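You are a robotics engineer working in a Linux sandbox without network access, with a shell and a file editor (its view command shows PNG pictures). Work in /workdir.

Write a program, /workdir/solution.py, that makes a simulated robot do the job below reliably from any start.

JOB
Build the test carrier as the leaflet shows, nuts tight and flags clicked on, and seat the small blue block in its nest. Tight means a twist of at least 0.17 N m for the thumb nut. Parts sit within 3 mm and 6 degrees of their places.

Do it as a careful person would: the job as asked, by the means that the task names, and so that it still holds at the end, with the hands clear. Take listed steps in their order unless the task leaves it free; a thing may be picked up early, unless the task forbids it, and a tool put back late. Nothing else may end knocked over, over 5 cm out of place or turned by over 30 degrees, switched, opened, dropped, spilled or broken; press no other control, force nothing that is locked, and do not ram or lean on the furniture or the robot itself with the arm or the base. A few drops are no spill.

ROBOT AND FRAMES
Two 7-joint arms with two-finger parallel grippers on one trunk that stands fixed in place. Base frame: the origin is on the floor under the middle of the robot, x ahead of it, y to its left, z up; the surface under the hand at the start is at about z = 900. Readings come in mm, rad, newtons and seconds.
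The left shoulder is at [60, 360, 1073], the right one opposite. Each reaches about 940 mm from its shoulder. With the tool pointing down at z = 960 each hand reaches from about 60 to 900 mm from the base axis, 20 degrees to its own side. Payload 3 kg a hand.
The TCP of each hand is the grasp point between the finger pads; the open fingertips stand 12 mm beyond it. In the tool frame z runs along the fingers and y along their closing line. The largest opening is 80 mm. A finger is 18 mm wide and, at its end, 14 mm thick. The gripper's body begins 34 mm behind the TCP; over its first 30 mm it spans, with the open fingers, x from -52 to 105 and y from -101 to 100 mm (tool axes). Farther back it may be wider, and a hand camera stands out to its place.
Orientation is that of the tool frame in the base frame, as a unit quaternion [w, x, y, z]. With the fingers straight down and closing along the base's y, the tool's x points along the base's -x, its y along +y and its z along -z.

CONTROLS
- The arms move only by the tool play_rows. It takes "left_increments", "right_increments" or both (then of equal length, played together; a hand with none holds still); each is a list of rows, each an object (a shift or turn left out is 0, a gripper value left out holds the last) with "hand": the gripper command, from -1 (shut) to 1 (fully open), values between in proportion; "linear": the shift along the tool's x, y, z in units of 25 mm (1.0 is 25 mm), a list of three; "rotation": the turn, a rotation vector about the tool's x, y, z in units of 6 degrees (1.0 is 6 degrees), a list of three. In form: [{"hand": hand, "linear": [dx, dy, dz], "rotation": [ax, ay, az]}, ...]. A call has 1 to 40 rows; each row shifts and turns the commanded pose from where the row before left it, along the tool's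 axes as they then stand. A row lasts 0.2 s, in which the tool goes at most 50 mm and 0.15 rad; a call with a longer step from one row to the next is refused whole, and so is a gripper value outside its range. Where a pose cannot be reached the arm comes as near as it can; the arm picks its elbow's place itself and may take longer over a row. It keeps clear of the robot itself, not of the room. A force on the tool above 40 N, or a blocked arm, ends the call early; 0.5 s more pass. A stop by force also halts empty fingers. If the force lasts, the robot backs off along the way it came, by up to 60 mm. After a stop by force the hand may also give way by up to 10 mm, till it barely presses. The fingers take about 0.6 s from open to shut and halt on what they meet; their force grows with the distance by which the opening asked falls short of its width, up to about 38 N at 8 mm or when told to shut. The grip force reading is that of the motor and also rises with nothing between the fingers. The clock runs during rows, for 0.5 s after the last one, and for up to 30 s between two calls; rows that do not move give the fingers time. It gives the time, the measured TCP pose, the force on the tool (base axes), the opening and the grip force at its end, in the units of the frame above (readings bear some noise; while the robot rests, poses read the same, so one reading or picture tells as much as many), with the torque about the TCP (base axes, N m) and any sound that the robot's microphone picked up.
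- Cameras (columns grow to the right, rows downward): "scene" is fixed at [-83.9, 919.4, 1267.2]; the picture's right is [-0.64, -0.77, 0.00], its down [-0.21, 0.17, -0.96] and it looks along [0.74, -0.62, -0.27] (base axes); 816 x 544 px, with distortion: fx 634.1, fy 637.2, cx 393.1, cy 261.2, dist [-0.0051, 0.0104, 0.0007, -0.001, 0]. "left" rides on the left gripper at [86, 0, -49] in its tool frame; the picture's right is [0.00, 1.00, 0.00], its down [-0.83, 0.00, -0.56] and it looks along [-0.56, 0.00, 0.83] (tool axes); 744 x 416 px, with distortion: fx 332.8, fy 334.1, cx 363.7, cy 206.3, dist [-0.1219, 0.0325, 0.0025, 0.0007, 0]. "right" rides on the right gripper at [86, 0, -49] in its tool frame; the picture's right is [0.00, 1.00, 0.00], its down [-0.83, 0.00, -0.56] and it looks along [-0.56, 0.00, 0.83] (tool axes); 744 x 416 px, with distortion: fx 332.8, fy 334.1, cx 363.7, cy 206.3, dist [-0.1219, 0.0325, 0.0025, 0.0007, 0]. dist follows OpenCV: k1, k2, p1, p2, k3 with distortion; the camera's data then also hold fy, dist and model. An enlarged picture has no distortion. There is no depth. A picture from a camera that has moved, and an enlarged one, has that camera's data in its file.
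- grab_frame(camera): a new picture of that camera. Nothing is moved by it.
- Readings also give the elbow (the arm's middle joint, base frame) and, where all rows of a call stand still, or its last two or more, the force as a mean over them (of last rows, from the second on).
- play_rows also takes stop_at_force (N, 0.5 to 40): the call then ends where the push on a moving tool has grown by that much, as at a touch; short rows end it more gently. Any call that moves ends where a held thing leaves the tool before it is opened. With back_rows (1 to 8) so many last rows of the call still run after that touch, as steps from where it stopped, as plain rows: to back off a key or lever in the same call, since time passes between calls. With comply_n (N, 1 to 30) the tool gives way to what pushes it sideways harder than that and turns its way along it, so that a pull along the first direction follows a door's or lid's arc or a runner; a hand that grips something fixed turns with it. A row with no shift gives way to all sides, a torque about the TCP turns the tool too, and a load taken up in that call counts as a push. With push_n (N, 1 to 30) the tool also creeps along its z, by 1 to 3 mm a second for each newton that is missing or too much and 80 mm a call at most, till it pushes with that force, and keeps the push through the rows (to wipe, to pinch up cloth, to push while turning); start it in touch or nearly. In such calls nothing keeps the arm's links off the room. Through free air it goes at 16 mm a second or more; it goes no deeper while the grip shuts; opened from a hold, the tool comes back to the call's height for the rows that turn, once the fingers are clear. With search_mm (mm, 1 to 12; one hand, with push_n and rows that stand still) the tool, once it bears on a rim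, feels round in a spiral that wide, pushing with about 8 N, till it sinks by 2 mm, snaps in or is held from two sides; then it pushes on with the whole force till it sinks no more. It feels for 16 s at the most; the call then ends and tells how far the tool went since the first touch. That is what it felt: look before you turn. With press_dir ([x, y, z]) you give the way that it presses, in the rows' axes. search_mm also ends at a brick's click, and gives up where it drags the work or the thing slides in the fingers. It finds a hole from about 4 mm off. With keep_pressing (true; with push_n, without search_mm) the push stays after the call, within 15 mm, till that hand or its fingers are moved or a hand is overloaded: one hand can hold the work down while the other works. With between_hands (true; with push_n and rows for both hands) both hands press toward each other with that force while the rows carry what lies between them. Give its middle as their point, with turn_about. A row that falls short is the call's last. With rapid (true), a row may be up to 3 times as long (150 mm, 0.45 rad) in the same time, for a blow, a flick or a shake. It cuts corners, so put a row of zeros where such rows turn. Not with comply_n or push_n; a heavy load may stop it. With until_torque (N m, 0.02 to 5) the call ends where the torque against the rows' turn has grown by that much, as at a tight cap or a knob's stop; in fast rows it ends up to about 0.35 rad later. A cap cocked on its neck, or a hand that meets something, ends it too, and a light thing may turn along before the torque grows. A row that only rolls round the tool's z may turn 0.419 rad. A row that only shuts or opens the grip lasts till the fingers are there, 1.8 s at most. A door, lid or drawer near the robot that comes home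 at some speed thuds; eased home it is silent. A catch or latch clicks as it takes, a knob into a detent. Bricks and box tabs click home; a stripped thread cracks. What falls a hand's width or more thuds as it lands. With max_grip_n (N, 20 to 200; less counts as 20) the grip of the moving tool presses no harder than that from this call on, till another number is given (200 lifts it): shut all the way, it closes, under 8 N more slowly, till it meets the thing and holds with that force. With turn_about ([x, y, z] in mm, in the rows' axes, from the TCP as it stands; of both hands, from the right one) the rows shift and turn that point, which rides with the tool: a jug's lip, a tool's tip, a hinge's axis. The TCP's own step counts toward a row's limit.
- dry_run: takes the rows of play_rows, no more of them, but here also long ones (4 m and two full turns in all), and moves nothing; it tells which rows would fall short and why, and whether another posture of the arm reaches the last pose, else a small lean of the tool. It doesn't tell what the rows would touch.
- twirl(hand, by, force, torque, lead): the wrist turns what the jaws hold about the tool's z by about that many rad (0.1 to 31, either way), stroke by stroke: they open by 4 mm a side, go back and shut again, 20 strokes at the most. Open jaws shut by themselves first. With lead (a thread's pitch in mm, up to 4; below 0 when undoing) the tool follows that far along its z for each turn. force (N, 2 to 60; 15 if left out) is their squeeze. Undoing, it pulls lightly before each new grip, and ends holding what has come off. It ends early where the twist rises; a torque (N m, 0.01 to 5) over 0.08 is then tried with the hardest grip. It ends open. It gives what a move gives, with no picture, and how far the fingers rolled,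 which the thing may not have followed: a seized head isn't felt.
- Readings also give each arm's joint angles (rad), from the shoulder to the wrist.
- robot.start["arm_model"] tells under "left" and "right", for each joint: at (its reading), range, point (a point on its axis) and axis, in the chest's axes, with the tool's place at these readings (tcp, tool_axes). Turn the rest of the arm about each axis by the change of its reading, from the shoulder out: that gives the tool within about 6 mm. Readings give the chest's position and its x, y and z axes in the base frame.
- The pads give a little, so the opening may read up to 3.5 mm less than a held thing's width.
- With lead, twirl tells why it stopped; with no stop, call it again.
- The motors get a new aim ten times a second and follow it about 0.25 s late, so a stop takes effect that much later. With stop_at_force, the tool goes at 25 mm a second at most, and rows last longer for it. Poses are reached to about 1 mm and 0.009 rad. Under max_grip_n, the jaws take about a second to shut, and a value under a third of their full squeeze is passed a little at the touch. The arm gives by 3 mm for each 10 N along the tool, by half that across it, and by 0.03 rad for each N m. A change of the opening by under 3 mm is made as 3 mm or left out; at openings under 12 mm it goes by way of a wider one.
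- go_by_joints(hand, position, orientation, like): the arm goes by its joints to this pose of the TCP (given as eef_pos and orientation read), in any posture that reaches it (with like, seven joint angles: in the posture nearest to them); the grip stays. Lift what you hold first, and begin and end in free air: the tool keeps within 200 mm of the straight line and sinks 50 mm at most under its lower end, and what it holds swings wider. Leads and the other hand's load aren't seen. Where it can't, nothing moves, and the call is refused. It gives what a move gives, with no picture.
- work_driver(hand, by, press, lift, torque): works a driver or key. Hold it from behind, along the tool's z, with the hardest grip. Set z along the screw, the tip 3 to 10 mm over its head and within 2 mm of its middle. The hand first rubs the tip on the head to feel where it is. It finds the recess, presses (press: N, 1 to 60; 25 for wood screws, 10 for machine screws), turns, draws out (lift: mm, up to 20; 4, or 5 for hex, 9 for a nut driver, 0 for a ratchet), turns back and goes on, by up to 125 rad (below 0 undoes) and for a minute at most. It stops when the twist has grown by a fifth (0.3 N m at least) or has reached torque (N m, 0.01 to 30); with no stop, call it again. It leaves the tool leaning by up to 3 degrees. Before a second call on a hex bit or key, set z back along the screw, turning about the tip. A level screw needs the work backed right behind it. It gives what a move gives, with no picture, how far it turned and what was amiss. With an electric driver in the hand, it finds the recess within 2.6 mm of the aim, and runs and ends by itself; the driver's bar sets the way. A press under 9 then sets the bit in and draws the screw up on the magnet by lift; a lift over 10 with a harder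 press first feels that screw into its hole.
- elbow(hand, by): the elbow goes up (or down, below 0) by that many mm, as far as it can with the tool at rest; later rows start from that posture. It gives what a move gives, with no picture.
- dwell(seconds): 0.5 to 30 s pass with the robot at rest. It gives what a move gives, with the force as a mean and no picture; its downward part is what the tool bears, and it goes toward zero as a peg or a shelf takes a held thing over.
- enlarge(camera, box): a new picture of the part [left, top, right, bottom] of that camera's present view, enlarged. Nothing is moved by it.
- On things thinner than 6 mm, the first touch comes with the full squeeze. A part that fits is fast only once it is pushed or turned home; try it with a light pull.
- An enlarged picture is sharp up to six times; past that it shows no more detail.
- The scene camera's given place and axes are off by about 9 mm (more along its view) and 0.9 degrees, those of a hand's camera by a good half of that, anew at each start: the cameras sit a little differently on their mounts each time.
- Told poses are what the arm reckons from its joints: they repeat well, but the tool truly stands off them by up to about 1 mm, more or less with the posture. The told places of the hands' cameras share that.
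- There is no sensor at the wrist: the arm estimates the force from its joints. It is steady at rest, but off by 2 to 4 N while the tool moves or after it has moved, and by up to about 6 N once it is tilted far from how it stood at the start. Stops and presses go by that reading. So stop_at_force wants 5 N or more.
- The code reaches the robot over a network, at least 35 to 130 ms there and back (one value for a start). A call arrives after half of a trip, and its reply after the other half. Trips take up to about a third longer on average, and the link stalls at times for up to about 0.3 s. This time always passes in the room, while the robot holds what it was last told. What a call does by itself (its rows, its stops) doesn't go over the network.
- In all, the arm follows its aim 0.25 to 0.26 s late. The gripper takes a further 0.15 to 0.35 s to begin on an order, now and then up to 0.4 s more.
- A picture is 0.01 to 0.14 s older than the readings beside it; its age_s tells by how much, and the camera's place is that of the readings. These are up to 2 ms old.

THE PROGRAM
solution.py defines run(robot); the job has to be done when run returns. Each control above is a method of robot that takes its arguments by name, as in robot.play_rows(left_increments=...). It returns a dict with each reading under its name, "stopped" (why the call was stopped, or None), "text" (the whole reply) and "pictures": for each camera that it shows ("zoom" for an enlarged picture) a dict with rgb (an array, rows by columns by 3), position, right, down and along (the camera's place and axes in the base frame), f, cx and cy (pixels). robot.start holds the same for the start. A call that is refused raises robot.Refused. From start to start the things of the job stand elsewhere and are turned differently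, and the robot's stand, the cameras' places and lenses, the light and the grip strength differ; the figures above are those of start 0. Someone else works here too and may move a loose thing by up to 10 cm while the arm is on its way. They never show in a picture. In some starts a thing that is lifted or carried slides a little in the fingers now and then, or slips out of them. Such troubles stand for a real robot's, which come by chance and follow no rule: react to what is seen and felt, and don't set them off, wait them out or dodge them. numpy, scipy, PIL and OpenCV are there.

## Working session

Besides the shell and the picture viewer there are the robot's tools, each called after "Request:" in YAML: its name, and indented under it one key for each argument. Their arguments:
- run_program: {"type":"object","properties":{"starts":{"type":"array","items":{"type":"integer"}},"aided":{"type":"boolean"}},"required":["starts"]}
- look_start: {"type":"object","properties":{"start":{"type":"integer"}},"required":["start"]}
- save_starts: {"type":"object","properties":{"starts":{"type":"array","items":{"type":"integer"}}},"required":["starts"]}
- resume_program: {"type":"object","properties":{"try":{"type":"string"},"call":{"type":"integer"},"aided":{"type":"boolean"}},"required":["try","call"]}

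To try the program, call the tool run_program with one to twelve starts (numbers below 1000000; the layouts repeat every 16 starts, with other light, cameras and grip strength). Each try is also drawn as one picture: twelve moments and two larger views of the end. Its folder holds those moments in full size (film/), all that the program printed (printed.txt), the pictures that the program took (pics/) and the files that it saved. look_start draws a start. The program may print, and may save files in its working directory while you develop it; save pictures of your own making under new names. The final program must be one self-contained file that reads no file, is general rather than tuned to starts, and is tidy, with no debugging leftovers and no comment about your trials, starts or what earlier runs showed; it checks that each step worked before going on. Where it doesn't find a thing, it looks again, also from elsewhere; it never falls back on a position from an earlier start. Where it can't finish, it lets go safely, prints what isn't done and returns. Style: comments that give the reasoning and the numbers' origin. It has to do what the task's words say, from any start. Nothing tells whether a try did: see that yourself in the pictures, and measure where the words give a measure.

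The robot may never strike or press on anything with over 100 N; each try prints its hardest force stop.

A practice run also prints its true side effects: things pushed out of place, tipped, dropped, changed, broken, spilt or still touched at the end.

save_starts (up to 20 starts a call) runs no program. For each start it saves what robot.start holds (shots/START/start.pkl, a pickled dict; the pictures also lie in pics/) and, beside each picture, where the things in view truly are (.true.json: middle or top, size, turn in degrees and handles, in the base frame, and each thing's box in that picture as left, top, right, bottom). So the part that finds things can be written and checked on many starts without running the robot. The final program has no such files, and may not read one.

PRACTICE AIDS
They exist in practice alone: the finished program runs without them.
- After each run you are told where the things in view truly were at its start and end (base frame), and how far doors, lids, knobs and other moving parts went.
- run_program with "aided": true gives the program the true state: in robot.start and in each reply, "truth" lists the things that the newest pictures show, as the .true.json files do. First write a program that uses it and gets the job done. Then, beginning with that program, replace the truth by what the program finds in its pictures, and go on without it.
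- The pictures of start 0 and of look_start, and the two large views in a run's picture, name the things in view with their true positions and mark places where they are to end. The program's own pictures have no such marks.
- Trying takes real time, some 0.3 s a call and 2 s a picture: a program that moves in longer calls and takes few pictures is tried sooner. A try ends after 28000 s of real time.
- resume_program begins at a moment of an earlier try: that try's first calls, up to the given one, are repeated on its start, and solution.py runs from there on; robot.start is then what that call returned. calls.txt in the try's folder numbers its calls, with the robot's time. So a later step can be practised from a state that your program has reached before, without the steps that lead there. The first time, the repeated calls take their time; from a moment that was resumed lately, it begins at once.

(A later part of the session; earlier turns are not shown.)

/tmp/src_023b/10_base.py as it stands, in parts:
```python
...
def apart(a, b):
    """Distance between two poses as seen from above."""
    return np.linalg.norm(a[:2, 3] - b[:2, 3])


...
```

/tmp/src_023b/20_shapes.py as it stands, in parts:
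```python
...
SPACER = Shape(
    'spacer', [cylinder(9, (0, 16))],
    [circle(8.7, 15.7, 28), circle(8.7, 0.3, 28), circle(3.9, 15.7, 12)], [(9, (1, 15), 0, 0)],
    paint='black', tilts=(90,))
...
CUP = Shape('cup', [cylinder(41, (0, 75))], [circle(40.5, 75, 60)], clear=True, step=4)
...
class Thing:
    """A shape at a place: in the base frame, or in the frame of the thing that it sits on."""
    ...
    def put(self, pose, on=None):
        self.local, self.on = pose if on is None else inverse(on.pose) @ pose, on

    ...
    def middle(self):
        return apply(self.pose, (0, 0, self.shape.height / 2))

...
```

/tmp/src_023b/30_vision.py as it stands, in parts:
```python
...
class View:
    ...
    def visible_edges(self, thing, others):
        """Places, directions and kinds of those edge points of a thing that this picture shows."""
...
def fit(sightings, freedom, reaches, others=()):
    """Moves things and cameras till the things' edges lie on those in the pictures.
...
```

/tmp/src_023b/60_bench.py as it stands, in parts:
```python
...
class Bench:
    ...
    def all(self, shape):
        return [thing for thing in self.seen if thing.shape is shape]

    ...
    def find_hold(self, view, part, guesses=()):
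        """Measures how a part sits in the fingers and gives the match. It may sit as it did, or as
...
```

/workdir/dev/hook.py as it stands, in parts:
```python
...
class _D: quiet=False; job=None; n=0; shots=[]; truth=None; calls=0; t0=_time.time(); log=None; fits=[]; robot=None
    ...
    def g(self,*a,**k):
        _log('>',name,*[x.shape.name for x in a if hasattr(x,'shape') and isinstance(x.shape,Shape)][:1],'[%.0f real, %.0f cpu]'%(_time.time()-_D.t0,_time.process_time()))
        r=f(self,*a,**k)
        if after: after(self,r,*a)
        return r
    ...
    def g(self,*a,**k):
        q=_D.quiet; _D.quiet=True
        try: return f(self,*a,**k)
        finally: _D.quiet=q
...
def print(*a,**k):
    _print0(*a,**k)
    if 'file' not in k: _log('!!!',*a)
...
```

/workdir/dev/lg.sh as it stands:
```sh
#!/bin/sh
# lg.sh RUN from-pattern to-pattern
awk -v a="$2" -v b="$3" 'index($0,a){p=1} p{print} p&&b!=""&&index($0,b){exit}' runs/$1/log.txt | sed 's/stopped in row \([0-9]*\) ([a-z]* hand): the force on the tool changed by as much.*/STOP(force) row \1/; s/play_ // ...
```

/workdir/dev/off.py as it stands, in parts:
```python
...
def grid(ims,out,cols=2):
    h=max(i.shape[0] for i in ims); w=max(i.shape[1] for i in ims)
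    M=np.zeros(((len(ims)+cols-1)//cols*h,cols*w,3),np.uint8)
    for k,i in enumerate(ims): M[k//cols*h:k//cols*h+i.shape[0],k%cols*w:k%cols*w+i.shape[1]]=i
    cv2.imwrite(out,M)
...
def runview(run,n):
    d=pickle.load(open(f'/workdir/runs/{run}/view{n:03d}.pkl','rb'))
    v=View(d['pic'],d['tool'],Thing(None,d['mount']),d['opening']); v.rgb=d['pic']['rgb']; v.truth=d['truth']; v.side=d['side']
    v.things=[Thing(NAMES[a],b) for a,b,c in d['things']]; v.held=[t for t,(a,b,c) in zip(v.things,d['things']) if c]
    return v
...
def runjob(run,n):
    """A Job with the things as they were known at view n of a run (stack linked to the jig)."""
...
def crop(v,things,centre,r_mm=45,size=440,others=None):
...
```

```bash
cd /workdir; grep -n " l .* J \[" runs/023_start72/log.txt | awk '{print}' | sed -E 's/ F \[[^]]*\]//; s/ +/ /g' | awk 'NR>38 && NR<100' | cut -c1-120 | grep -v "n1 \|n3 " | head -50; W=190 dev/lg.sh 023_start51 "not come along" "> place" | grep -v "look\| hand80" | head -50
```

```text
123: #77 t280 l play_ n15 hand80 [ 468.1 430.3 1111. 80.3 20. 0.2] w 80.0 J [-1.3, -0.4, 0.9] sw 111 (11s) 
125: #79 t284 l play_ n13 hand80 [ 467.5 449.4 1109.9 2.6 20.1 -0.3] w 80.0 J [-1.1, -0.4, 0.9] sw 100 (2s) 
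127: #81 t286 l play_ n11 hand80 [ 481.7 455.1 1109.9 -57.8 19.9 -0. ] w 80.0 J [-0.8, -0.5, 0.6] sw 104 (2s) 
130: #83 t306 l play_ n15 hand80 [ 494.3 -33.5 1108.3 -62.7 20.2 -0.1] w 80.0 J [-1.0, -0.2, 1.7] sw 63 (12s) 
132: #85 t309 l play_ n11 hand80 [ 492.7 -49.4 1109.7 -121.8 19.7 -0.2] w 80.0 J [-0.8, 0.4, 1.7] sw 107 (2s) 
134: #87 t314 l play_ n22 hand80 [ 477.1 -24.1 1110.3 12.8 19.9 0.2] w 80.0 J [-1.3, -0.6, 1.8] sw 132 (4s) 
137: #89 t334 l play_ n9 hand80 [ 612.9 -170.3 1109.8 44. -10.1 -0.2] w 80.0 J [-1.8, -0.9, 2.0] sw 101 (13s) 
139: #91 t339 l play_ n21 hand80 [ 341.1 520.2 1251.2 15.1 0. 0.2] w 80.0 J [-1.0, -0.8, 0.3] sw 109 (4s) 
158: #104 t396 l play_ n13 hand33 [ 526.6 228. 1011.3 0.6 -0.2 -0.3] w 33.3 J [-0.8, -0.2, 1.0] sw 59 (2s) 
162: #107 t401 l play_ n15 stop10 [526.5 227.8 939.4 0.6 -0.2 -0.3] w 33.3 J [-0.9, 0.0, 1.1] sw 10 (2s) 
166: #110 t404 l play_ n4 stop10 [525.7 228.3 922.1 0.4 -0.1 0.2] w 33.3 J [-0.8, 0.1, 1.1] sw 31 (1s) 
168: #112 t407 l play_ n10 [ 525.9 228.7 1000.1 0.5 -0.1 0.2] w 17.0 J [-0.8, -0.2, 1.1] sw 59 (4s) 
172: #115 t411 l play_ n4 [ 525.7 228.9 1009.8 0.3 -0.1 0.2] w 25.9 J [-0.8, -0.2, 1.1] sw 65 (1s) 
176: #116 t413 l play_ n5 hand80 [ 516.8 231.7 1109.5 0.6 19.9 -0.1] w 79.5 J [-0.9, -0.3, 1.2] sw 69 (1s) 
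178: #118 t416 l play_ n11 hand80 [ 507. 220.2 1109.9 62.4 20.1 0.1] w 79.5 J [-1.2, -0.3, 1.3] sw 72 (2s) 
180: #120 t418 l play_ n11 hand80 [ 513.1 204.8 1110.2 124.1 19.8 -0.1] w 79.5 J [-1.1, -0.5, 1.2] sw 150 (2s) 
183: #122 t424 l play_ n4 hand80 [ 522.4 221.1 1039.8 121.8 20.2 -0. ] w 79.5 J [-1.3, -0.5, 1.3] sw 136 (3s) 
185: #124 t426 l play_ n11 hand80 [ 526. 220. 1040.5 61.7 19.9 0.2] w 79.5 J [-1.5, -0.3, 1.7] sw 79 (2s) 
187: #126 t430 l play_ n13 hand80 [ 525.3 216.1 1039.7 -12.7 20. -0.2] w 79.5 J [-1.3, 0.1, 1.8] sw 39 (2s) 
190: #128 t434 l play_ n5 hand80 [ 476.8 215.8 1110.2 -11.2 20. 0.1] w 79.5 J [-1.5, 0.4, 2.1] sw 117 (3s) 
192: #130 t437 l play_ n11 hand80 [ 466. 205.2 1110.2 51.1 19.9 -0.2] w 79.5 J [-1.7, 0.3, 2.1] sw 83 (2s) 
194: #132 t440 l play_ n13 hand80 [ 470.1 187.5 1110. 127.9 20. -0. ] w 79.5 J [-2.0, 0.4, 2.3] sw 107 (2s) 
197: #134 t446 l play_ n9 hand80 [ 714.9 184. 1108.8 134.8 19.8 -0.1] w 79.5 J [-2.3, -0.6, 2.2] sw 93 (4s) 
199: #136 t453 l play_ n31 hand80 [ 717.6 216. 1110.2 -17.6 19.9 -0.5] w 79.5 J [-2.3, -0.7, 2.4] sw 64 (5s) 
201: #138 t456 l play_ n11 hand80 [ 731.4 210.3 1110.7 -77.5 20.3 0.1] w 79.5 J [-2.2, -0.4, 2.4] sw 56 (2s) 
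204: #140 t462 l play_ n8 hand80 [ 538.4 271.8 1109.6 -79.8 20. -0.1] w 79.5 J [-2.1, 0.4, 2.4] sw 84 (4s) 
206: #142 t464 l play_ n11 hand80 [ 523.1 277.6 1110.5 -19.6 20. 0.2] w 79.5 J [-2.1, 0.2, 2.5] sw 41 (2s) 
208: #144 t468 l play_ n13 hand80 [ 510.5 263.3 1109.7 57.3 20. 0. ] w 79.5 J [-2.2, 0.1, 2.4] sw 18 (3s) 
211: #146 t474 l play_ n7 hand80 [ 465.4 433.7 1110.1 64.3 20. -0.1] w 79.5 J [-2.4, 0.4, 2.3] sw 94 (4s) 
213: #148 t476 l play_ n11 hand80 [ 479.4 424.1 1109.7 126.6 19.9 0.2] w 79.5 J [-2.5, 0.6, 2.3] sw 141 (2s) 
215: #150 t481 l play_ n22 hand80 [ 470.3 452.9 1110. -12.9 19.6 -0.2] w 79.5 J [-1.9, 0.7, 2.1] sw 193 (4s) 
218: #152 t489 l play_ n14 hand80 [ 485.4 -25.9 1107.3 -17.7 20.3 -0.2] w 79.5 J [-1.3, -0.3, 2.0] sw 68 (6s) 
220: #154 t492 l play_ n11 hand80 [ 495.7 -37.2 1110.8 -77.7 20.3 0.1] w 79.5 J [-1.2, -0.0, 2.0] sw 3 (2s) 
222: #156 t497 l play_ n22 hand80 [ 467. -30.5 1110.1 58.7 20.1 -0.4] w 79.5 J [-1.4, -0.5, 1.9] sw 112 (4s) 
225: #158 t505 l play_ n22 hand80 [ 705.9 446.3 1111. 22.5 20.2 0.4] w 79.5 J [-2.6, -0.9, 2.0] sw 94 (6s) 
227: #160 t513 l play_ n33 hand80 [ 718.2 384.9 1110.6 132.8 10.2 0.3] w 79.5 J [-2.3, -0.8, 1.8] sw 155 (6s) 
229: #162 t523 l play_ n40 hand80 [ 599.8 299.1 1239.3 -106.6 10.3 -0.1] w 79.5 J [-1.5, 0.6, 2.0] sw 163 (6s) 
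230: #163 t527 l play_ n15 [ 772.7 453.4 1110. -127.4 10.3 0.2] w 79.5 J [-1.0, 0.9, 1.3] sw 154 (4s) 
233: #165 t534 l play_ n18 hand80 [ 543. 278.3 1110.3 -125.1 20. -0.3] w 79.5 J [-1.7, 0.8, 2.1] sw 239 (5s) 
235: #167 t537 l play_ n13 hand80 [ 532.9 296.3 1110.1 -52.5 19.9 0.1] w 79.5 J [-1.8, 0.4, 2.2] sw 111 (3s) 
237: #169 t540 l play_ n11 hand80 [ 516.9 293.3 1110.2 8.3 20.2 -0.2] w 79.5 J [-1.9, 0.2, 2.2] sw 47 (2s) 
240: #171 t549 l play_ n24 hand80 [ 735.6 -41.5 1110.7 -104.1 19.9 0.1] w 79.5 J [-2.1, -0.7, 2.5] sw 58 (6s) 
242: #173 t553 l play_ n18 hand80 [ 695.9 56.1 1110.4 -4.5 -0.2 0.1] w 79.5 J [-2.1, -0.7, 2.2] sw 89 (3s) 
244: #175 t556 l play_ n11 hand80 [ 624.6 -13.2 1110. 63.3 -0.1 0.4] w 79.5 J [-1.8, -0.7, 2.0] sw 115 (2s) 
247: #177 t566 l play_ n29 hand80 [ 495.7 -285.9 1110.7 -93.7 19.6 0.1] w 79.5 J [-1.7, -0.7, 2.5] sw 58 (6s) 
249: #179 t570 l play_ n16 hand80 [ 507.3 -185.4 1110. -9.6 -0.1 0.2] w 79.5 J [-1.7, -0.7, 2.2] sw 82 (3s) 
251: #181 t573 l play_ n11 hand80 [ 410.7 -209.6 1109.7 58.5 0.1 -0.1] w 79.5 J [-1.3, -0.6, 2.0] sw 107 (2s) 
254: #183 t578 l play_ n8 hand80 [ 612.1 -169.9 1110.6 44.2 -9.9 0.1] w 79.5 J [-1.8, -0.8, 2.1] sw 89 (3s) 
256: #185 t583 l play_ n21 hand80 [ 342.6 521.9 1248.6 14.8 -0.3 0.1] w 79.5 J [-0.9, -0.8, 0.3] sw 79 (4s) 
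268: #192 t604 l play_ n22 hand70 [ 666.1 28.2 1024.2 -16.4 -0.1 -0.1] w 69.4 J [-0.1, 0.6, 0.8] sw 88 (4s) 
!!! Setback: the thumb nut has not come along.
> relocate thumb nut [766 real, 39 cpu]
> search [766 real, 39 cpu]
 recheck v46 jig 0.5; cup 0.8; flag 0.8;
 recheck v49 jig 0.3; block 0.4;
 recheck v52 jig 0.2; cup 0.4; flag 0.4;
 recheck v55 jig 0.4; block 0.2;
 found thumb nut [628.8 -167.2 907.1 97.4 71. -0. ] truth [([433.0, -325.0, 913.0], 163.0, 0), ([627.0, -155.0, 911.0], 8.0, 72)]
> pick thumb nut [940 real, 118 cpu]
> choose_grasp thumb nut [940 real, 118 cpu]
 grasp left yaw 180 bends [0 0 -24 0 0 0 0] room 9.9 cost 8.5
 #204 t481 l n23 hand40 [625.8 -145.9 1019.2 4.3 -24. -0.3] F [-1.0, 2.0, -1.0] w 40.0 J [0.9, 0.6, -0.2] sw 30 (5s) 
 recheck v58 jig MISSING; block 0.9; thumb nut 1.4; ERR [-0. 1.8 0.5] yaw -0.0 tt 72
 #206 t482 l n3 hand40 [625.8 -144.4 1019.2 4.7 -24. -0.3] F [-0.7, 0.9, -0.5] w 40.0 J [0.9, 0.6, -0.2] sw 30 (1s) 
 #207 t486 l n17 stop10 [625.1 -145.3 935.2 4.8 -24.1 -0.3] F [-1.0, 1.0, 1.2] w 40.0 J [0.8, 0.7, -0.2] sw 34 (3s) 
 fit v59 0.96 thumb nut [628.1 -163.3 906.2 97.9 71. -0. ] ERR [-0.6 4.3 -0.4] yaw 0.0 tt 72;
 #209 t488 l n3 [625.6 -141.2 933.9 4.2 -24.1 0.5] F [-1.6, 3.0, 0.3] w 40.0 J [0.8, 0.7, -0.2] sw 33 (1s) 
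 #210 t489 l n4 stop10 [625.9 -140.9 918.1 4.2 -24.1 0.3] F [-0.4, 1.5, 1.3] w 40.0 J [0.8, 0.7, -0.2] sw 33 (1s) 
 #211 t490 l n1 hand0 [625.1 -141.8 918.2 4.3 -24.1 0.3] F [-1.0, 1.3, -0.9] w 24.3 J [0.8, 0.7, -0.2] sw 33 (1s) 
 #212 t496 l n22 stop15 [625.5 -141.5 1018.7 4.2 -24.1 0.5] F [-0.3, 1.5, -2.0] w 24.3 J [0.8, 0.6, -0.2] sw 29 (7s) 
 hold v60 0.96 moved [0.46 -0.11 1.08 -0.7 -2.06 0. ] [628.7 -163.2 1006.6 94.6 73.1 -3.8] ERR [-0.3 3.6 -0.5] yaw -0.0 tt 73
> place thumb nut [982 real, 119 cpu]
```

```bash
cd /workdir; export OMP_NUM_THREADS=1 OPENBLAS_NUM_THREADS=1; for r in 67 72 73; do echo == $r; grep -n "DROP\|relocate\|found\|RECOV\|GAVE\|Setback\|  grasp" runs/023_start$r/log.txt | cut -c1-210; done | head -120
```

```text
== 67
59:    grasp left yaw 15 bends [0 0 0 0 0 0 0] room 15.7 cost 0.7
72:!!! DROP thumb nut h 66 tilt 40 [595.2 -58.6 972.5  -4.1  38.6 -12.5]
75:!!! Setback: the thumb nut has not come along.
76:> relocate thumb nut [140 real, 16 cpu]
151:!!! GAVE UP the thumb nut is nowhere to be seen
155:    grasp left yaw 285 bends [0 0 0 0 0 0 0] room 15.4 cost 0.0
168:!!! DROP flag h 66 tilt 0 [ 484.6 -142.4  966.1    0.1    5.3   -1.4]
171:!!! Setback: the flag has not come along.
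172:> relocate flag [804 real, 192 cpu]
181:    found flag [ 431.  -157.   907.5   34.3   90.     0. ] truth [([636.0, 52.0, 913.0], -97.0, 0), ([441.0, -150.0, 907.0], 127.0, 90)]
184:    grasp right yaw 0 bends [ 0  0 45  0  0  0  0] room 0.4 cost 32.4
205:> relocate flag [886 real, 204 cpu]
214:    found flag [ 451.7 -218.2  925.6 -180.    -0.   180. ] truth [([636.0, 52.0, 913.0], -97.0, 0), ([452.0, -218.0, 913.0], -164.0, 180)]
217:    grasp right yaw 45 bends [  0   0 -24   0   0   0   0] room 0.6 cost 24.5
237:> relocate flag [966 real, 218 cpu]
246:    found flag [ 449.1 -207.6  905.6  -50.7   77.5   -0. ] truth [([636.0, 52.0, 913.0], -97.0, 0), ([456.0, -217.0, 907.0], -139.0, 90)]
249:    grasp right yaw 180 bends [  0   0 -24   0   0   0   0] room 0.6 cost 24.8
263:!!! RECOVERED flag tilt 46
272:    grasp right yaw 90 bends [0 0 0 0 0 0 0] room 18.0 cost 0.1
285:!!! DROP block h 62 tilt -40 [ 660.1 -180.2  973.4   24.1   -1.    40. ]
288:!!! Setback: the block has not come along.
289:> relocate block [1111 real, 257 cpu]
298:    found block [ 654.1 -166.   900.    28.     0.     0. ] truth [([654.0, -166.0, 922.0], 28.0, 0)]
301:    grasp right yaw 0 bends [0 0 0 0 0 0 0] room 18.0 cost 0.2
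315:!!! RECOVERED block tilt 0
324:    grasp right yaw 30 bends [0 0 0 0 0 0 0] room 10.5 cost 0.0
336:!!! DROP spacer h 67 tilt 0 [ 755.  -119.5  967.4    0.     0.1    0.1]
339:!!! Setback: the spacer has not come along.
340:> relocate spacer [1209 real, 276 cpu]
349:    found spacer [ 755.5 -119.4  900.     0.     0.    -0. ] truth [([793.0, -66.0, 908.0], 113.0, 0), ([755.0, -119.0, 908.0], -96.0, 0)]
352:    grasp right yaw 60 bends [0 0 0 0 0 0 0] room 10.5 cost 0.1
366:!!! RECOVERED spacer tilt -1
375:    grasp right yaw 180 bends [44.  0. 24.  0.  0.  0.  0.] room 6.5 cost 21.5
388:!!! DROP bracket h 46 tilt 20 [511.6 142.3 970.7  -0.  -20.1  -4. ]
391:!!! Setback: the bracket has not come along.
392:> relocate bracket [1335 real, 308 cpu]
401:    found bracket [499.4 163.8 900.    8.3   0.   -0. ] truth [([499.0, 164.0, 902.0], 8.0, 180)]
404:    grasp right yaw 0 bends [-42.8   0.    0.    0.    0.    0.    0. ] room 0.6 cost 26.9
420:!!! RECOVERED bracket tilt 0
429:    grasp right yaw 0 bends [17.  0.  0.  0.  0.  0.  0.] room 6.0 cost 6.8
442:!!! DROP puck h 42 tilt -40 [ 566.1 -123.7  936.5   90.6  -39.8   -4.3]
445:!!! Setback: the puck has not come along.
446:> relocate puck [1435 real, 328 cpu]
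455:    found puck [ 567.9 -120.9  900.    89.5   -0.    -0. ] truth [([568.0, -121.0, 912.0], 90.0, 0)]
458:    grasp right yaw 0 bends [17.  0.  0.  0.  0.  0.  0.] room 6.0 cost 7.5
472:!!! RECOVERED puck tilt -0
481:    grasp right yaw 15 bends [0 0 0 0 3 0 0] room 5.8 cost 7.7
494:!!! DROP washer h 75 tilt 0 [438.6 -30.5 988.9 102.3  -0.1  -0.4]
497:!!! Setback: the washer has not come along.
498:> relocate washer [1531 real, 342 cpu]
507:    found washer [438.7 -29.8 913.   -0.    0.   -0. ] truth [([430.0, 19.0, 914.0], -78.0, 0), ([438.0, -30.0, 914.0], -78.0, 0)]
510:    grasp right yaw 105 bends [ 0  0 12  0  0  0  0] room 6.0 cost 7.8
524:!!! RECOVERED washer tilt 11
== 72
59:    grasp left yaw 330 bends [  0   0 -12   0   0   0   0] room 6.5 cost 5.5
72:!!! DROP thumb nut h 84 tilt -20 [730.8 244.8 987.6   2.8 -19.   -7. ]
75:!!! Setback: the thumb nut has not come along.
76:> relocate thumb nut [171 real, 16 cpu]
152:!!! GAVE UP the thumb nut is nowhere to be seen
156:    grasp left yaw 195 bends [0 0 0 0 3 0 0] room 5.8 cost 7.6
170:!!! DROP washer h 77 tilt 0 [522.8 217.9 990.3 104.6  -0.1  -0.6]
173:!!! Setback: the washer has not come along.
174:> relocate washer [833 real, 190 cpu]
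262:!!! GAVE UP the washer is nowhere to be seen
266:    grasp left yaw 180 bends [17.  0.  0.  0.  0.  0.  0.] room 6.0 cost 7.1
280:!!! DROP puck h 72 tilt -20 [672.   31.5 967.7  90.2  20.   -2. ]
283:!!! Setback: the puck has not come along.
284:> relocate puck [1098 real, 235 cpu]
293:    found puck [672.1  27.4 900.   91.1   0.    0. ] truth [([671.0, 26.0, 912.0], -89.0, 0)]
296:    grasp left yaw 180 bends [17.  0.  0.  0.  0.  0.  0.] room 6.0 cost 8.1
310:!!! RECOVERED puck tilt 0
319:    grasp right yaw 45 bends [0 0 0 0 0 0 0] room 18.0 cost 0.0
333:!!! DROP flag h 75 tilt 0 [ 676.  -169.   975.2    0.3    3.     3.1]
336:!!! Setback: the flag has not come along.
337:> relocate flag [1214 real, 254 cpu]
353:    found flag [ 614.7 -115.1  907.5  -42.2   90.     0. ] truth [([539.0, 68.0, 913.0], 152.0, 0), ([624.0, -124.0, 907.0], -132.0, 90)]
356:    grasp right yaw 180 bends [  0   0 -24   0   0   0   0] room 0.6 cost 25.3
376:> relocate flag [1290 real, 265 cpu]
385:    found flag [ 595.8 -117.   900.     0.     0.     0. ] truth [([539.0, 68.0, 913.0], 152.0, 0), ([596.0, -117.0, 913.0], -57.0, 0)]
388:    grasp right yaw 15 bends [0 0 0 0 0 0 0] room 18.0 cost 0.0
402:!!! RECOVERED flag tilt -0
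411:    grasp left yaw 180 bends [-1.7  0.  -2.2  2.8  0.   0.   0. ] room 7.6 cost 4.6
425:!!! DROP bracket h 39 tilt 0 [674.3 343.7 951.1 152.2  -0.1  -1.2]
428:!!! Setback: the bracket has not come along.
429:> relocate bracket [1434 real, 305 cpu]
438:    found bracket [674.3 344.  913.  151.9  -0.    0. ] truth [([674.0, 342.0, 915.0], -28.0, 0)]
441:    grasp left yaw 180 bends [0. 0. 0. 0. 0. 0. 0.] room 6.4 cost 2.6
455:!!! RECOVERED bracket tilt -0
457:!!! Setback: there is no room to set the bracket down.
458:!!! RECOVERED bracket tilt -0
460:!!! Setback: there is no room to set the bracket down.
462:!!! Setback: there is no room to set the bracket down.
464:!!! Setback: there is no room to set the bracket down.
466:!!! Setback: there is no room to set the bracket down.
468:!!! Setback: there is no room to set the bracket down.
469:!!! GAVE UP the bracket could not be put in its place
== 73
59:    grasp left yaw 270 bends [0 0 0 0 0 0 0] room 18.0 cost 0.1
72:!!! DROP thumb nut h 63 tilt 20 [ 397.6 -194.   964.8    2.2    5.4   20. ]
75:!!! Setback: the thumb nut has not come along.
76:> relocate thumb nut [170 real, 16 cpu]
92:    found thumb nut [ 388.9 -121.8  907.1  -78.6   71.    -0. ] truth [([526.0, -307.0, 913.0], -75.0, 0), ([391.0, -134.0, 911.0], 179.0, 72)]
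97:    grasp left yaw 0 bends [17.  0.  0.  0.  0.  0.  0.] room 6.0 cost 7.6
118:    grasp right yaw 180 bends [  0   0 -12   0   0   0   0] room 8.7 cost 4.6
119:    grasp right yaw 180 bends [  0   0 -12   0   0   0   0] room 8.7 cost 4.6
134:!!! RECOVERED thumb nut tilt 59
141:> relocate thumb nut [558 real, 93 cpu]
164:    found thumb nut [388.  -87.8 900.    0.1  -0.    0. ] truth [([526.0, -307.0, 913.0], -75.0, 0), ([388.0, -88.0, 913.0], -150.0, 0)]
167:    grasp right yaw 0 bends [17.  0.  0.  0.  0.  0.  0.] room 6.0 cost 6.8
180:!!! DROP puck h 74 tilt 20 [ 493.1 -119.   981.5   -5.7   19.7   -5.5]
183:!!! Setback: the puck has not come along.
184:> relocate puck [707 real, 131 cpu]
193:    found puck [ 501.7 -115.5  900.   175.9   -0.    -0. ] truth [([501.0, -115.0, 912.0], -4.0, 0)]
196:    grasp right yaw 180 bends [-17.   0.   0.   0.   0.   0.   0.] room 6.0 cost 7.6
210:!!! RECOVERED puck tilt 0
219:    grasp right yaw 0 bends [0 0 0 0 0 0 0] room 10.5 cost 0.1
232:!!! DROP spacer h 74 tilt 20 [ 530.  -212.5  975.5    0.5   19.8    4.9]
235:!!! Setback: the spacer has not come along.
236:> relocate spacer [810 real, 147 cpu]
```

```bash
cd /workdir; export OMP_NUM_THREADS=1 OPENBLAS_NUM_THREADS=1; W=200 dev/lg.sh 023_start73 "DROP spacer" "GAVE UP" | grep -v "look\| hand80\|^> search\|^> choose" | sed -E 's/ J \[[^]]*\] sw [0-9]+//' | cut -c1-190 | head -90; cat > /tmp/dbg7.py <<'E'
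exec(open('/workdir/dev/off.py').read())
ims=[]
for run,n,c in (('023_start67',12,(686,24,911)),('023_start72',12,(784,261,913))):
    for k in range(n,n+4):
        v=runview(run,k); ims.append(crop(v,[t for t in v.things if t.shape is CUP],c,70,380))
grid(ims,'/tmp/g.png',4)
E
python /tmp/dbg7.py
```

```text
!!! DROP spacer h 74 tilt 20 [530. -212.5 975.5 0.5 19.8 4.9]
 #142 t389 r n1 hand26 [535.5 -213.8 991.1 -61.6 19.8 4.9] F [-1.8, -0.6, 0.0] w 26.5 (1s) 
 #143 t390 r n6 [528.4 -221.8 1016.7 -61.2 0.1 0.2] F [0.2, 0.0, 0.2] w 26.5 (2s) 
!!! Setback: the spacer has not come along.
> relocate spacer [810 real, 147 cpu]
 recheck v43 thumb nut 0.7; flag 0.5; spacer 0.3;
 recheck v46 thumb nut 0.3;
 found spacer [432.3 -178.2 909. 74.5 90. 0. ] truth [([617.0, -235.0, 908.0], -54.0, 0), ([434.0, -170.0, 909.0], 75.0, 90)]
> pick spacer [844 real, 155 cpu]
 grasp left yaw 180 bends [0 0 -24 0 0 0 0] room 0.6 cost 24.6
 #157 t427 l n25 hand33 [435.5 -166. 1016.2 -6.1 -24. 0.1] F [-1.3, -1.0, 0.4] w 33.1 (4s) 
 recheck v49 thumb nut MISSING; spacer 1.2; ERR [-0.1 -1.6 -0. ] yaw 0.0 tt 90
 #159 t428 l n3 hand33 [434.7 -166.4 1016.6 -6.5 -24.2 0. ] F [-1.0, -0.3, 0.4] w 33.1 (1s) 
 #160 t432 l n18 stop10 [435.4 -166.5 931.8 -6.5 -24.2 0. ] F [0.2, -1.2, -0.8] w 33.1 (3s) 
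 fit v50 0.40 spacer [430.9 -180.3 909.4 75.9 90. 0. ] ERR [-1.2 -2.6 0.4] yaw 0.0 tt 90;
 #162 t435 l n8 [434.9 -166.7 1015.8 -6.5 -24.2 0. ] F [-2.6, 0.3, -2.2] w 33.1 (2s) 
!!! Setback: the spacer has moved.
> relocate spacer [865 real, 156 cpu]
 recheck v51 thumb nut 0.3;
 found spacer [432.7 -176.6 909. 75.5 90. 0. ] truth [([617.0, -235.0, 908.0], -54.0, 0), ([434.0, -170.0, 909.0], 75.0, 90)]
> pick spacer [886 real, 160 cpu]
 grasp right yaw 0 bends [0 0 45 0 0 0 0] room 0.6 cost 31.9
 #170 t460 r n16 hand33 [436.6 -162. 1016.3 2.5 45. -0.4] F [-0.6, -2.0, 0.9] w 32.8 (4s) 
 recheck v54 thumb nut MISSING; spacer 2.4; ERR [0.6 -1.2 0. ] yaw -0.0 tt 90
 #172 t461 r n3 hand33 [436.4 -163.9 1016.9 4.3 45. -0.4] F [-0.4, -1.4, 0.1] w 32.8 (1s) 
 #173 t465 r n18 stop10 [436.6 -163.9 933.5 4.5 45. -0.3] F [-1.0, -2.1, 0.7] w 32.8 (3s) 
 fit v55 0.77 spacer [432.2 -178.6 909. 77.2 90. 0. ] ERR [0. -0.8 0. ] yaw -0.0 tt 90;
 #175 t466 r n3 [436.1 -164.4 931.3 4.4 45. -0.4] F [-0.9, -2.4, 0.8] w 32.8 (1s) 
 #176 t468 r n4 stop10 [435.7 -164.2 915.6 4.3 45. -0.4] F [-0.8, -1.6, 0.6] w 32.8 (1s) 
 #177 t469 r n1 hand0 [435.8 -164.4 915.6 4.9 44.9 0.3] F [-0.7, -2.5, 0.9] w 16.0 (2s) 
 #178 t474 r n22 stop15 [436. -164.5 1015.1 4.9 44.9 0.3] F [-0.5, -1.0, -2.3] w 16.0 (12s) 
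 hold v56 0.94 moved [-6.52 -0.31 6.13 0.88 -3.99 1.26] [433.1 -178.4 998.6 59.5 85.8 -17.4] ERR [-0.1 -0.7 -8.9] yaw 0.0 tt 90
> set_aside spacer [923 real, 162 cpu]
 #180 t480 r n13 [450.3 -193.1 1021.5 26.7 -24. -0.4] F [-0.7, 2.0, -0.1] w 16.0 (13s) 
 #181 t485 r n19 stop8 [450.7 -192.9 928.2 26.6 -24. -0.4] F [-0.9, 0.9, 1.2] w 16.0 (11s) 
 #182 t487 r n8 stop5 [450.7 -192.9 919.1 26.7 -23.9 -0.3] F [-0.6, 0.9, 1.5] w 16.0 (4s) 
 #183 t488 r n1 hand27 [450.7 -192.9 919.1 26.7 -23.9 -0.3] F [-0.6, 0.9, 1.5] w 26.9 (2s) 
 #184 t490 r n9 [450.1 -193. 1021.9 26.7 -23.9 -0.3] F [-0.8, 1.1, -0.7] w 26.9 (2s) 
> relocate spacer [958 real, 165 cpu]
 recheck v57 thumb nut 1.0; flag 0.3;
 found spacer [451.5 -202.2 909. 92.5 90. 0. ] truth [([617.0, -235.0, 908.0], -54.0, 0), ([451.0, -194.0, 909.0], 94.0, 90)]
> pick spacer [973 real, 169 cpu]
 grasp right yaw 0 bends [0 0 45 0 0 0 0] room 0.6 cost 33.0
 #191 t508 r n20 hand33 [450.5 -186.7 1015.6 23.7 44.9 0.2] F [-0.6, -1.5, 1.0] w 33.1 (6s) 
 recheck v60 thumb nut MISSING; thumb nut 0.5; flag 1.0; spacer 0.8; ERR [-0.6 -0.8 0. ] yaw 0.0 tt 90
 #193 t509 r n3 hand33 [449.6 -187.3 1015.3 24.6 44.9 0.2] F [-0.3, -1.1, 1.0] w 33.1 (1s) 
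 #194 t514 r n18 stop10 [449.7 -187.4 932.2 24.6 44.9 0.2] F [0.6, -1.3, 1.1] w 33.1 (3s) 
 fit v61 0.62 spacer [451. -202.8 909. 93.6 90. 0. ] ERR [-0.5 -0.9 -0. ] yaw 0.0 tt 90;
 #196 t515 r n3 [449.9 -188.5 931.1 24.8 44.9 0.2] F [0.7, -1.1, 1.1] w 33.1 (1s) 
 #197 t516 r n4 stop10 [450.1 -188.5 916. 24.7 44.9 -0.2] F [-0.2, -1.3, 0.9] w 33.1 (1s) 
 #198 t517 r n1 hand0 [449.9 -188.6 916.1 24.7 44.9 -0.2] F [-0.2, -1.3, 0.9] w 16.0 (2s) 
 #199 t522 r n22 stop15 [449.8 -188.5 1015. 24.7 44.9 -0.2] F [-1.2, -1.2, -2.2] w 16.0 (12s) 
 hold v62 0.94 moved [-8.77 0.06 8.17 0.25 -4.81 -0.42] [450.7 -202.5 995.3 93.9 85.1 -0.1] ERR [0.2 -0.6 -12. ] yaw 0.0 tt 90
> set_aside spacer [1006 real, 170 cpu]
 #201 t529 r n12 [451.3 -196. 1023. 27.4 -23.9 0.1] F [0.3, 2.6, -0.5] w 16.0 (14s) 
 #202 t533 r n19 stop8 [451.5 -195.2 929.5 27.3 -23.9 0.1] F [-1.1, 1.3, 1.7] w 16.0 (9s) 
 #203 t535 r n8 stop5 [451.4 -195.2 919.7 27.3 -23.9 0.1] F [-1.3, 0.9, 1.4] w 16.0 (4s) 
 #204 t536 r n1 hand27 [451.5 -195.2 919.7 27.3 -23.9 0.1] F [-1.2, 0.9, 1.5] w 26.9 (2s) 
 #205 t539 r n9 [451.3 -196. 1023.4 27.4 -23.9 0.1] F [0.0, 2.0, -1.5] w 26.9 (2s) 
> relocate spacer [1040 real, 173 cpu]
 recheck v63 thumb nut 1.3; flag 0.2;
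 found spacer [452.2 -198.4 909. 94.3 90. 0. ] truth [([617.0, -235.0, 908.0], -54.0, 0), ([451.0, -191.0, 909.0], -85.0, 90)]
> pick spacer [1056 real, 177 cpu]
 grasp right yaw 0 bends [0 0 45 0 0 0 0] room 0.6 cost 32.6
 #212 t557 r n14 hand33 [450.6 -184. 1015.6 25.2 44.8 0.3] F [-0.2, -1.9, 2.1] w 32.8 (5s) 
 recheck v66 thumb nut MISSING; thumb nut 0.2; flag 0.3; spacer 1.4; ERR [-0.1 -0.6 0. ] yaw -0.0 tt 90
 #214 t559 r n3 hand33 [449.9 -184.3 1015.6 25.2 44.7 0.3] F [0.0, -1.7, 1.7] w 32.8 (1s) 
 #215 t563 r n18 stop10 [450. -185.1 932.1 25.4 44.8 0.3] F [-0.5, -0.9, 2.2] w 32.8 (3s) 
 fit v67 0.77 spacer [451.1 -199.5 909. 94.3 90. 0. ] ERR [-0.5 -0.5 -0. ] yaw -0.0 tt 90;
 #217 t564 r n3 [449.5 -184.3 932.4 25. 45.2 -0.1] F [0.1, -1.7, 1.9] w 32.8 (1s) 
 #218 t566 r n4 stop10 [449.7 -184.3 916.6 25. 45.2 -0.1] F [0.7, -0.2, 1.7] w 32.8 (2s) 
 #219 t567 r n1 hand0 [449.7 -184.3 916.5 25. 45.2 -0.1] F [0.7, -0.2, 1.6] w 16.0 (2s) 
 #220 t572 r n22 stop15 [449.3 -184.4 1016.2 25. 45.2 -0.1] F [-1.0, -0.6, -2.4] w 16.0 (11s) 
 hold v68 1.00 moved [-8.74 -0.06 9.3 0.28 -3.75 0.06] [450.5 -199.4 996. 89.8 86.4 -4.7] ERR [-0.1 -0.4 -11.5] yaw -0.0 tt 90
> set_aside spacer [1086 real, 179 cpu]
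 #222 t577 r n14 [452. -197.2 1020.4 27.5 -31.9 0.1] F [-0.6, 1.5, -0.9] w 16.0 (10s) 
 #223 t581 r n19 stop8 [451.8 -196.7 926.1 27.6 -31.9 0. ] F [-0.8, 2.0, 0.6] w 16.0 (10s) 
 #224 t583 r n8 stop5 [451.9 -196.9 917.4 27.6 -31.9 0. ] F [0.1, 1.9, 2.1] w 16.0 (5s) 
 #225 t584 r n1 hand27 [451.8 -196.9 917.4 27.6 -31.9 0. ] F [0.0, 1.9, 2.2] w 26.9 (2s) 
 #226 t587 r n9 [451.6 -196.9 1019.8 27.6 -31.9 0. ] F [-1.2, 1.3, -1.5] w 26.9 (2s) 
> relocate spacer [1116 real, 180 cpu]
 recheck v69 thumb nut 0.2; flag 0.4;
 found spacer [452.3 -197.7 909. 94.1 90. 0. ] truth [([617.0, -235.0, 908.0], -54.0, 0), ([452.0, -190.0, 909.0], -85.0, 90)]
> pick spacer [1134 real, 185 cpu]
 grasp right yaw 0 bends [0 0 45 0 0 0 0] room 0.6 cost 32.5
 #233 t606 r n14 hand33 [451.1 -183. 1016.2 24.9 44.8 0.3] F [-0.8, -1.7, 1.0] w 33.1 (6s) 
 recheck v72 thumb nut MISSING; thumb nut 0.4; flag 0.1; spacer 1.5; ERR [0.6 -0.8 0. ] yaw 0.0 tt 90
 #235 t607 r n3 hand33 [451.6 -184.5 1016.1 27.2 44.9 0.4] F [-1.2, -0.7, 0.4] w 33.1 (1s) 
 #236 t612 r n18 stop10 [451.7 -184.2 932.3 27.2 44.9 0.4] F [-0.4, -1.0, 1.9] w 33.1 (3s) 
 fit v73 0.64 spacer [453. -198.7 909. 96.8 90. 0. ] ERR [0.1 -0.8 -0. ] yaw 0.0 tt 90;
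```

View /tmp/g.png

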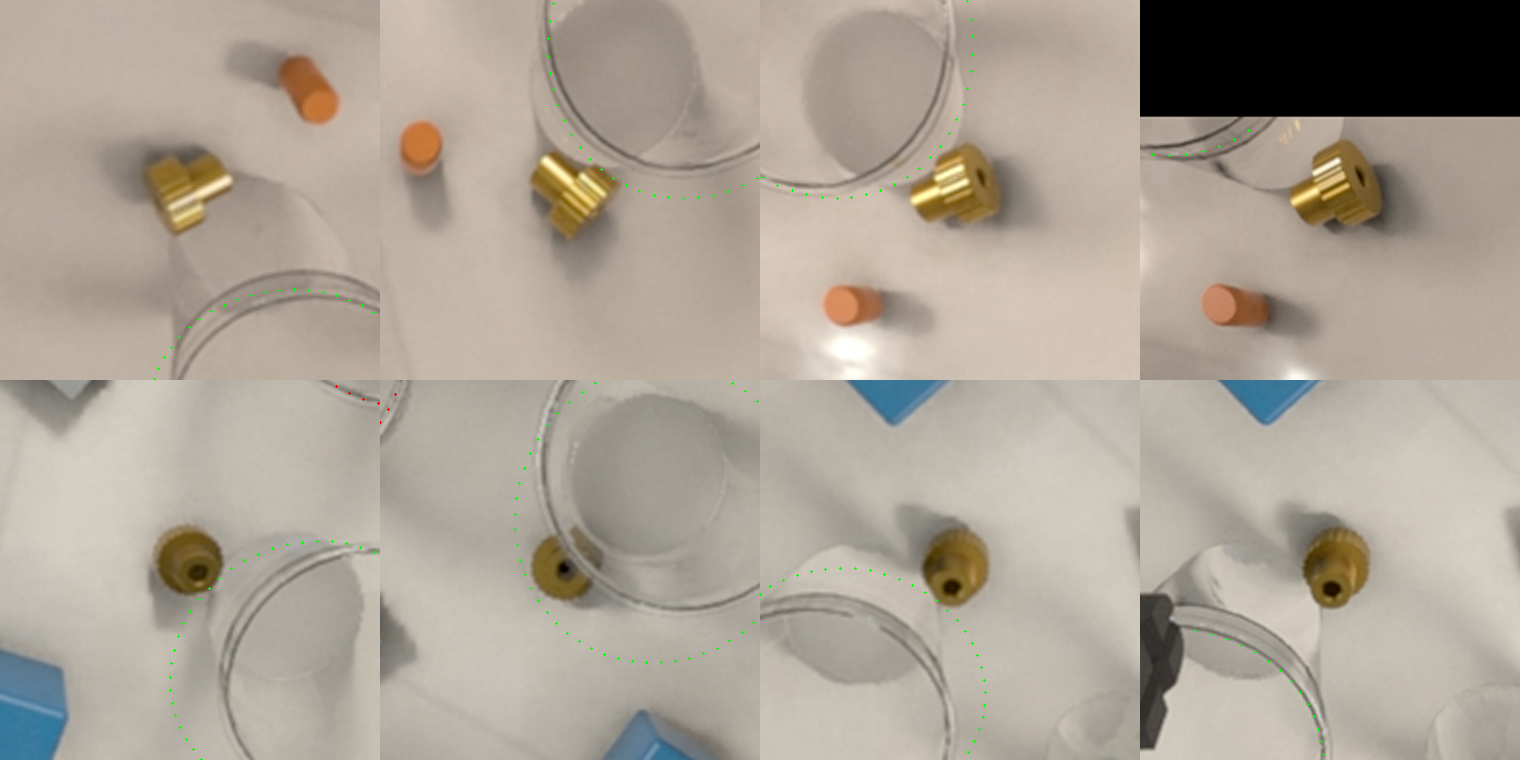

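```bash
cd /workdir; export OMP_NUM_THREADS=1 OPENBLAS_NUM_THREADS=1; cat > /tmp/dbg7.py <<'E'
exec(open('/workdir/dev/off.py').read())
ims=[]
for n in (50,55,56,62):
    job,v=runjob('023_start73',n)
    if v.held:
        p,=v.held; a=Thing(p.shape,p.pose); m=job.find_hold(v,p); print(m,len(v.visible_edges(a,[])[0]),len(v.visible_edges(p,[])[0]))
        q=Thing(a.shape,a.pose,None); fr=Thing(None,a.pose); q.put(q.pose,fr); print(fit([(v,q)],{fr:(.6,.6,1,2,2,2)},(2.5,1.5,1,.6)))
        ims+=[crop(v,[],a.middle(),35,380),crop(v,[a,p],a.middle(),35,380)]
    else:
        p=min(job.all(SPACER),key=lambda t:apart(t.pose,v.tool)); ims+=[crop(v,[],p.middle(),35,380),crop(v,[p],p.middle(),35,380)]
grid(ims,'/tmp/g.png',4)
E
python /tmp/dbg7.py
```

```text
0.9375 30 32
0.9333333333333333
0.9393939393939394 30 34
0.7741935483870968
```

View /tmp/g.png

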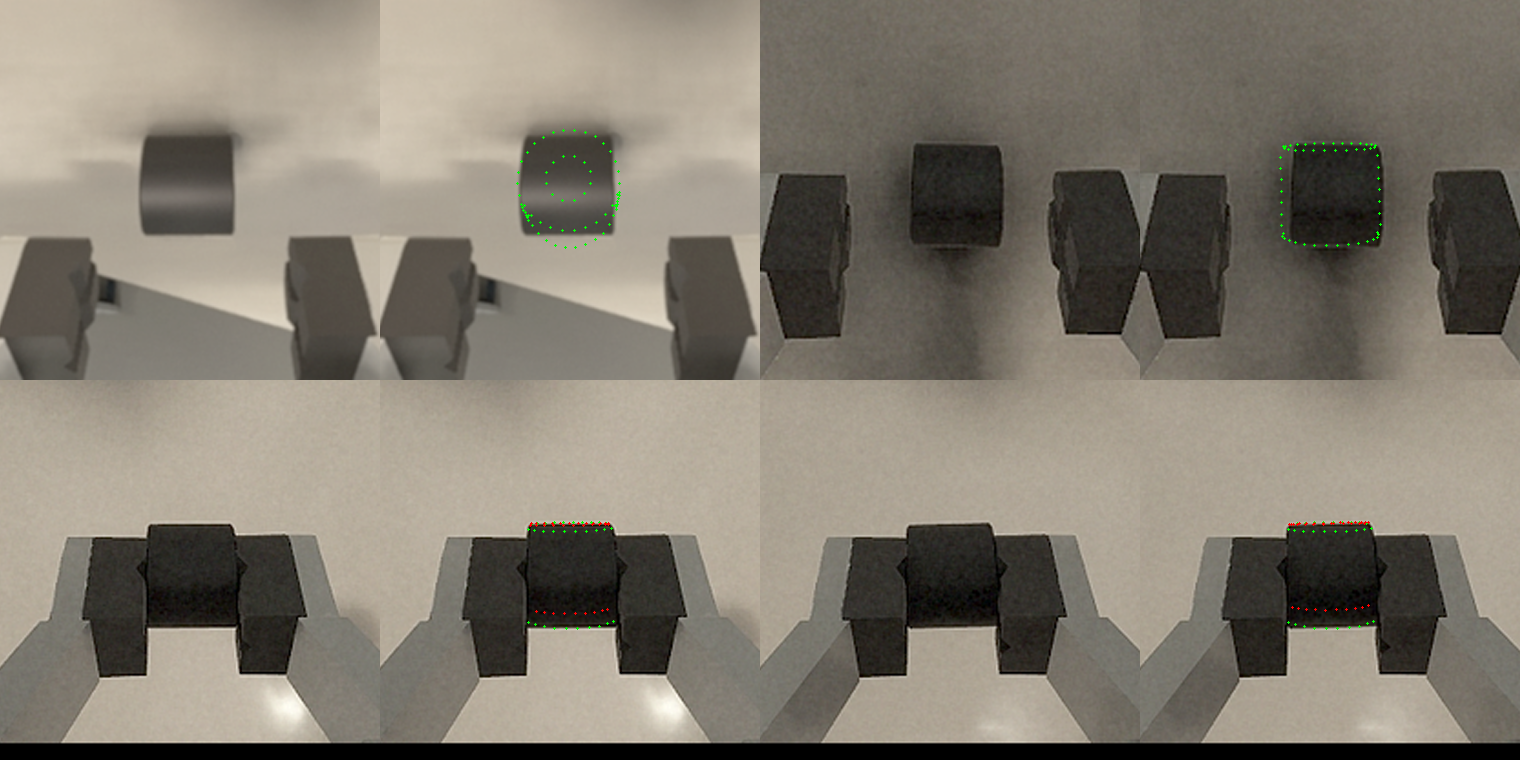

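```bash
cd /workdir; wc -l src/*; cat build.sh; cat dev/mix.sh; ls
```

```text
  148 src/10_base.py
  246 src/20_shapes.py
  312 src/30_vision.py
  222 src/40_arm.py
  309 src/50_plan.py
  256 src/60_bench.py
  411 src/70_job.py
 1904 total
#!/bin/sh
# build.sh [dev]: concatenates src into solution.py
cd /workdir; cat src/*.py > solution.py
[ "$1" = dev ] && cat dev/hook.py >> solution.py
python -m py_compile solution.py && wc -l solution.py
#!/bin/sh
# mix.sh "layouts for drop practice" seed
cd /workdir; (cat src/*.py dev/hook.py; echo "_DROPS=[$1]; _SEED=$2; _LIMIT=1700"; cat dev/drop.py) > solution.py; python -m py_compile solution.py
__pycache__
build.sh
dev
lay.py
pics
runs
shots
solution.py
src
start0
```

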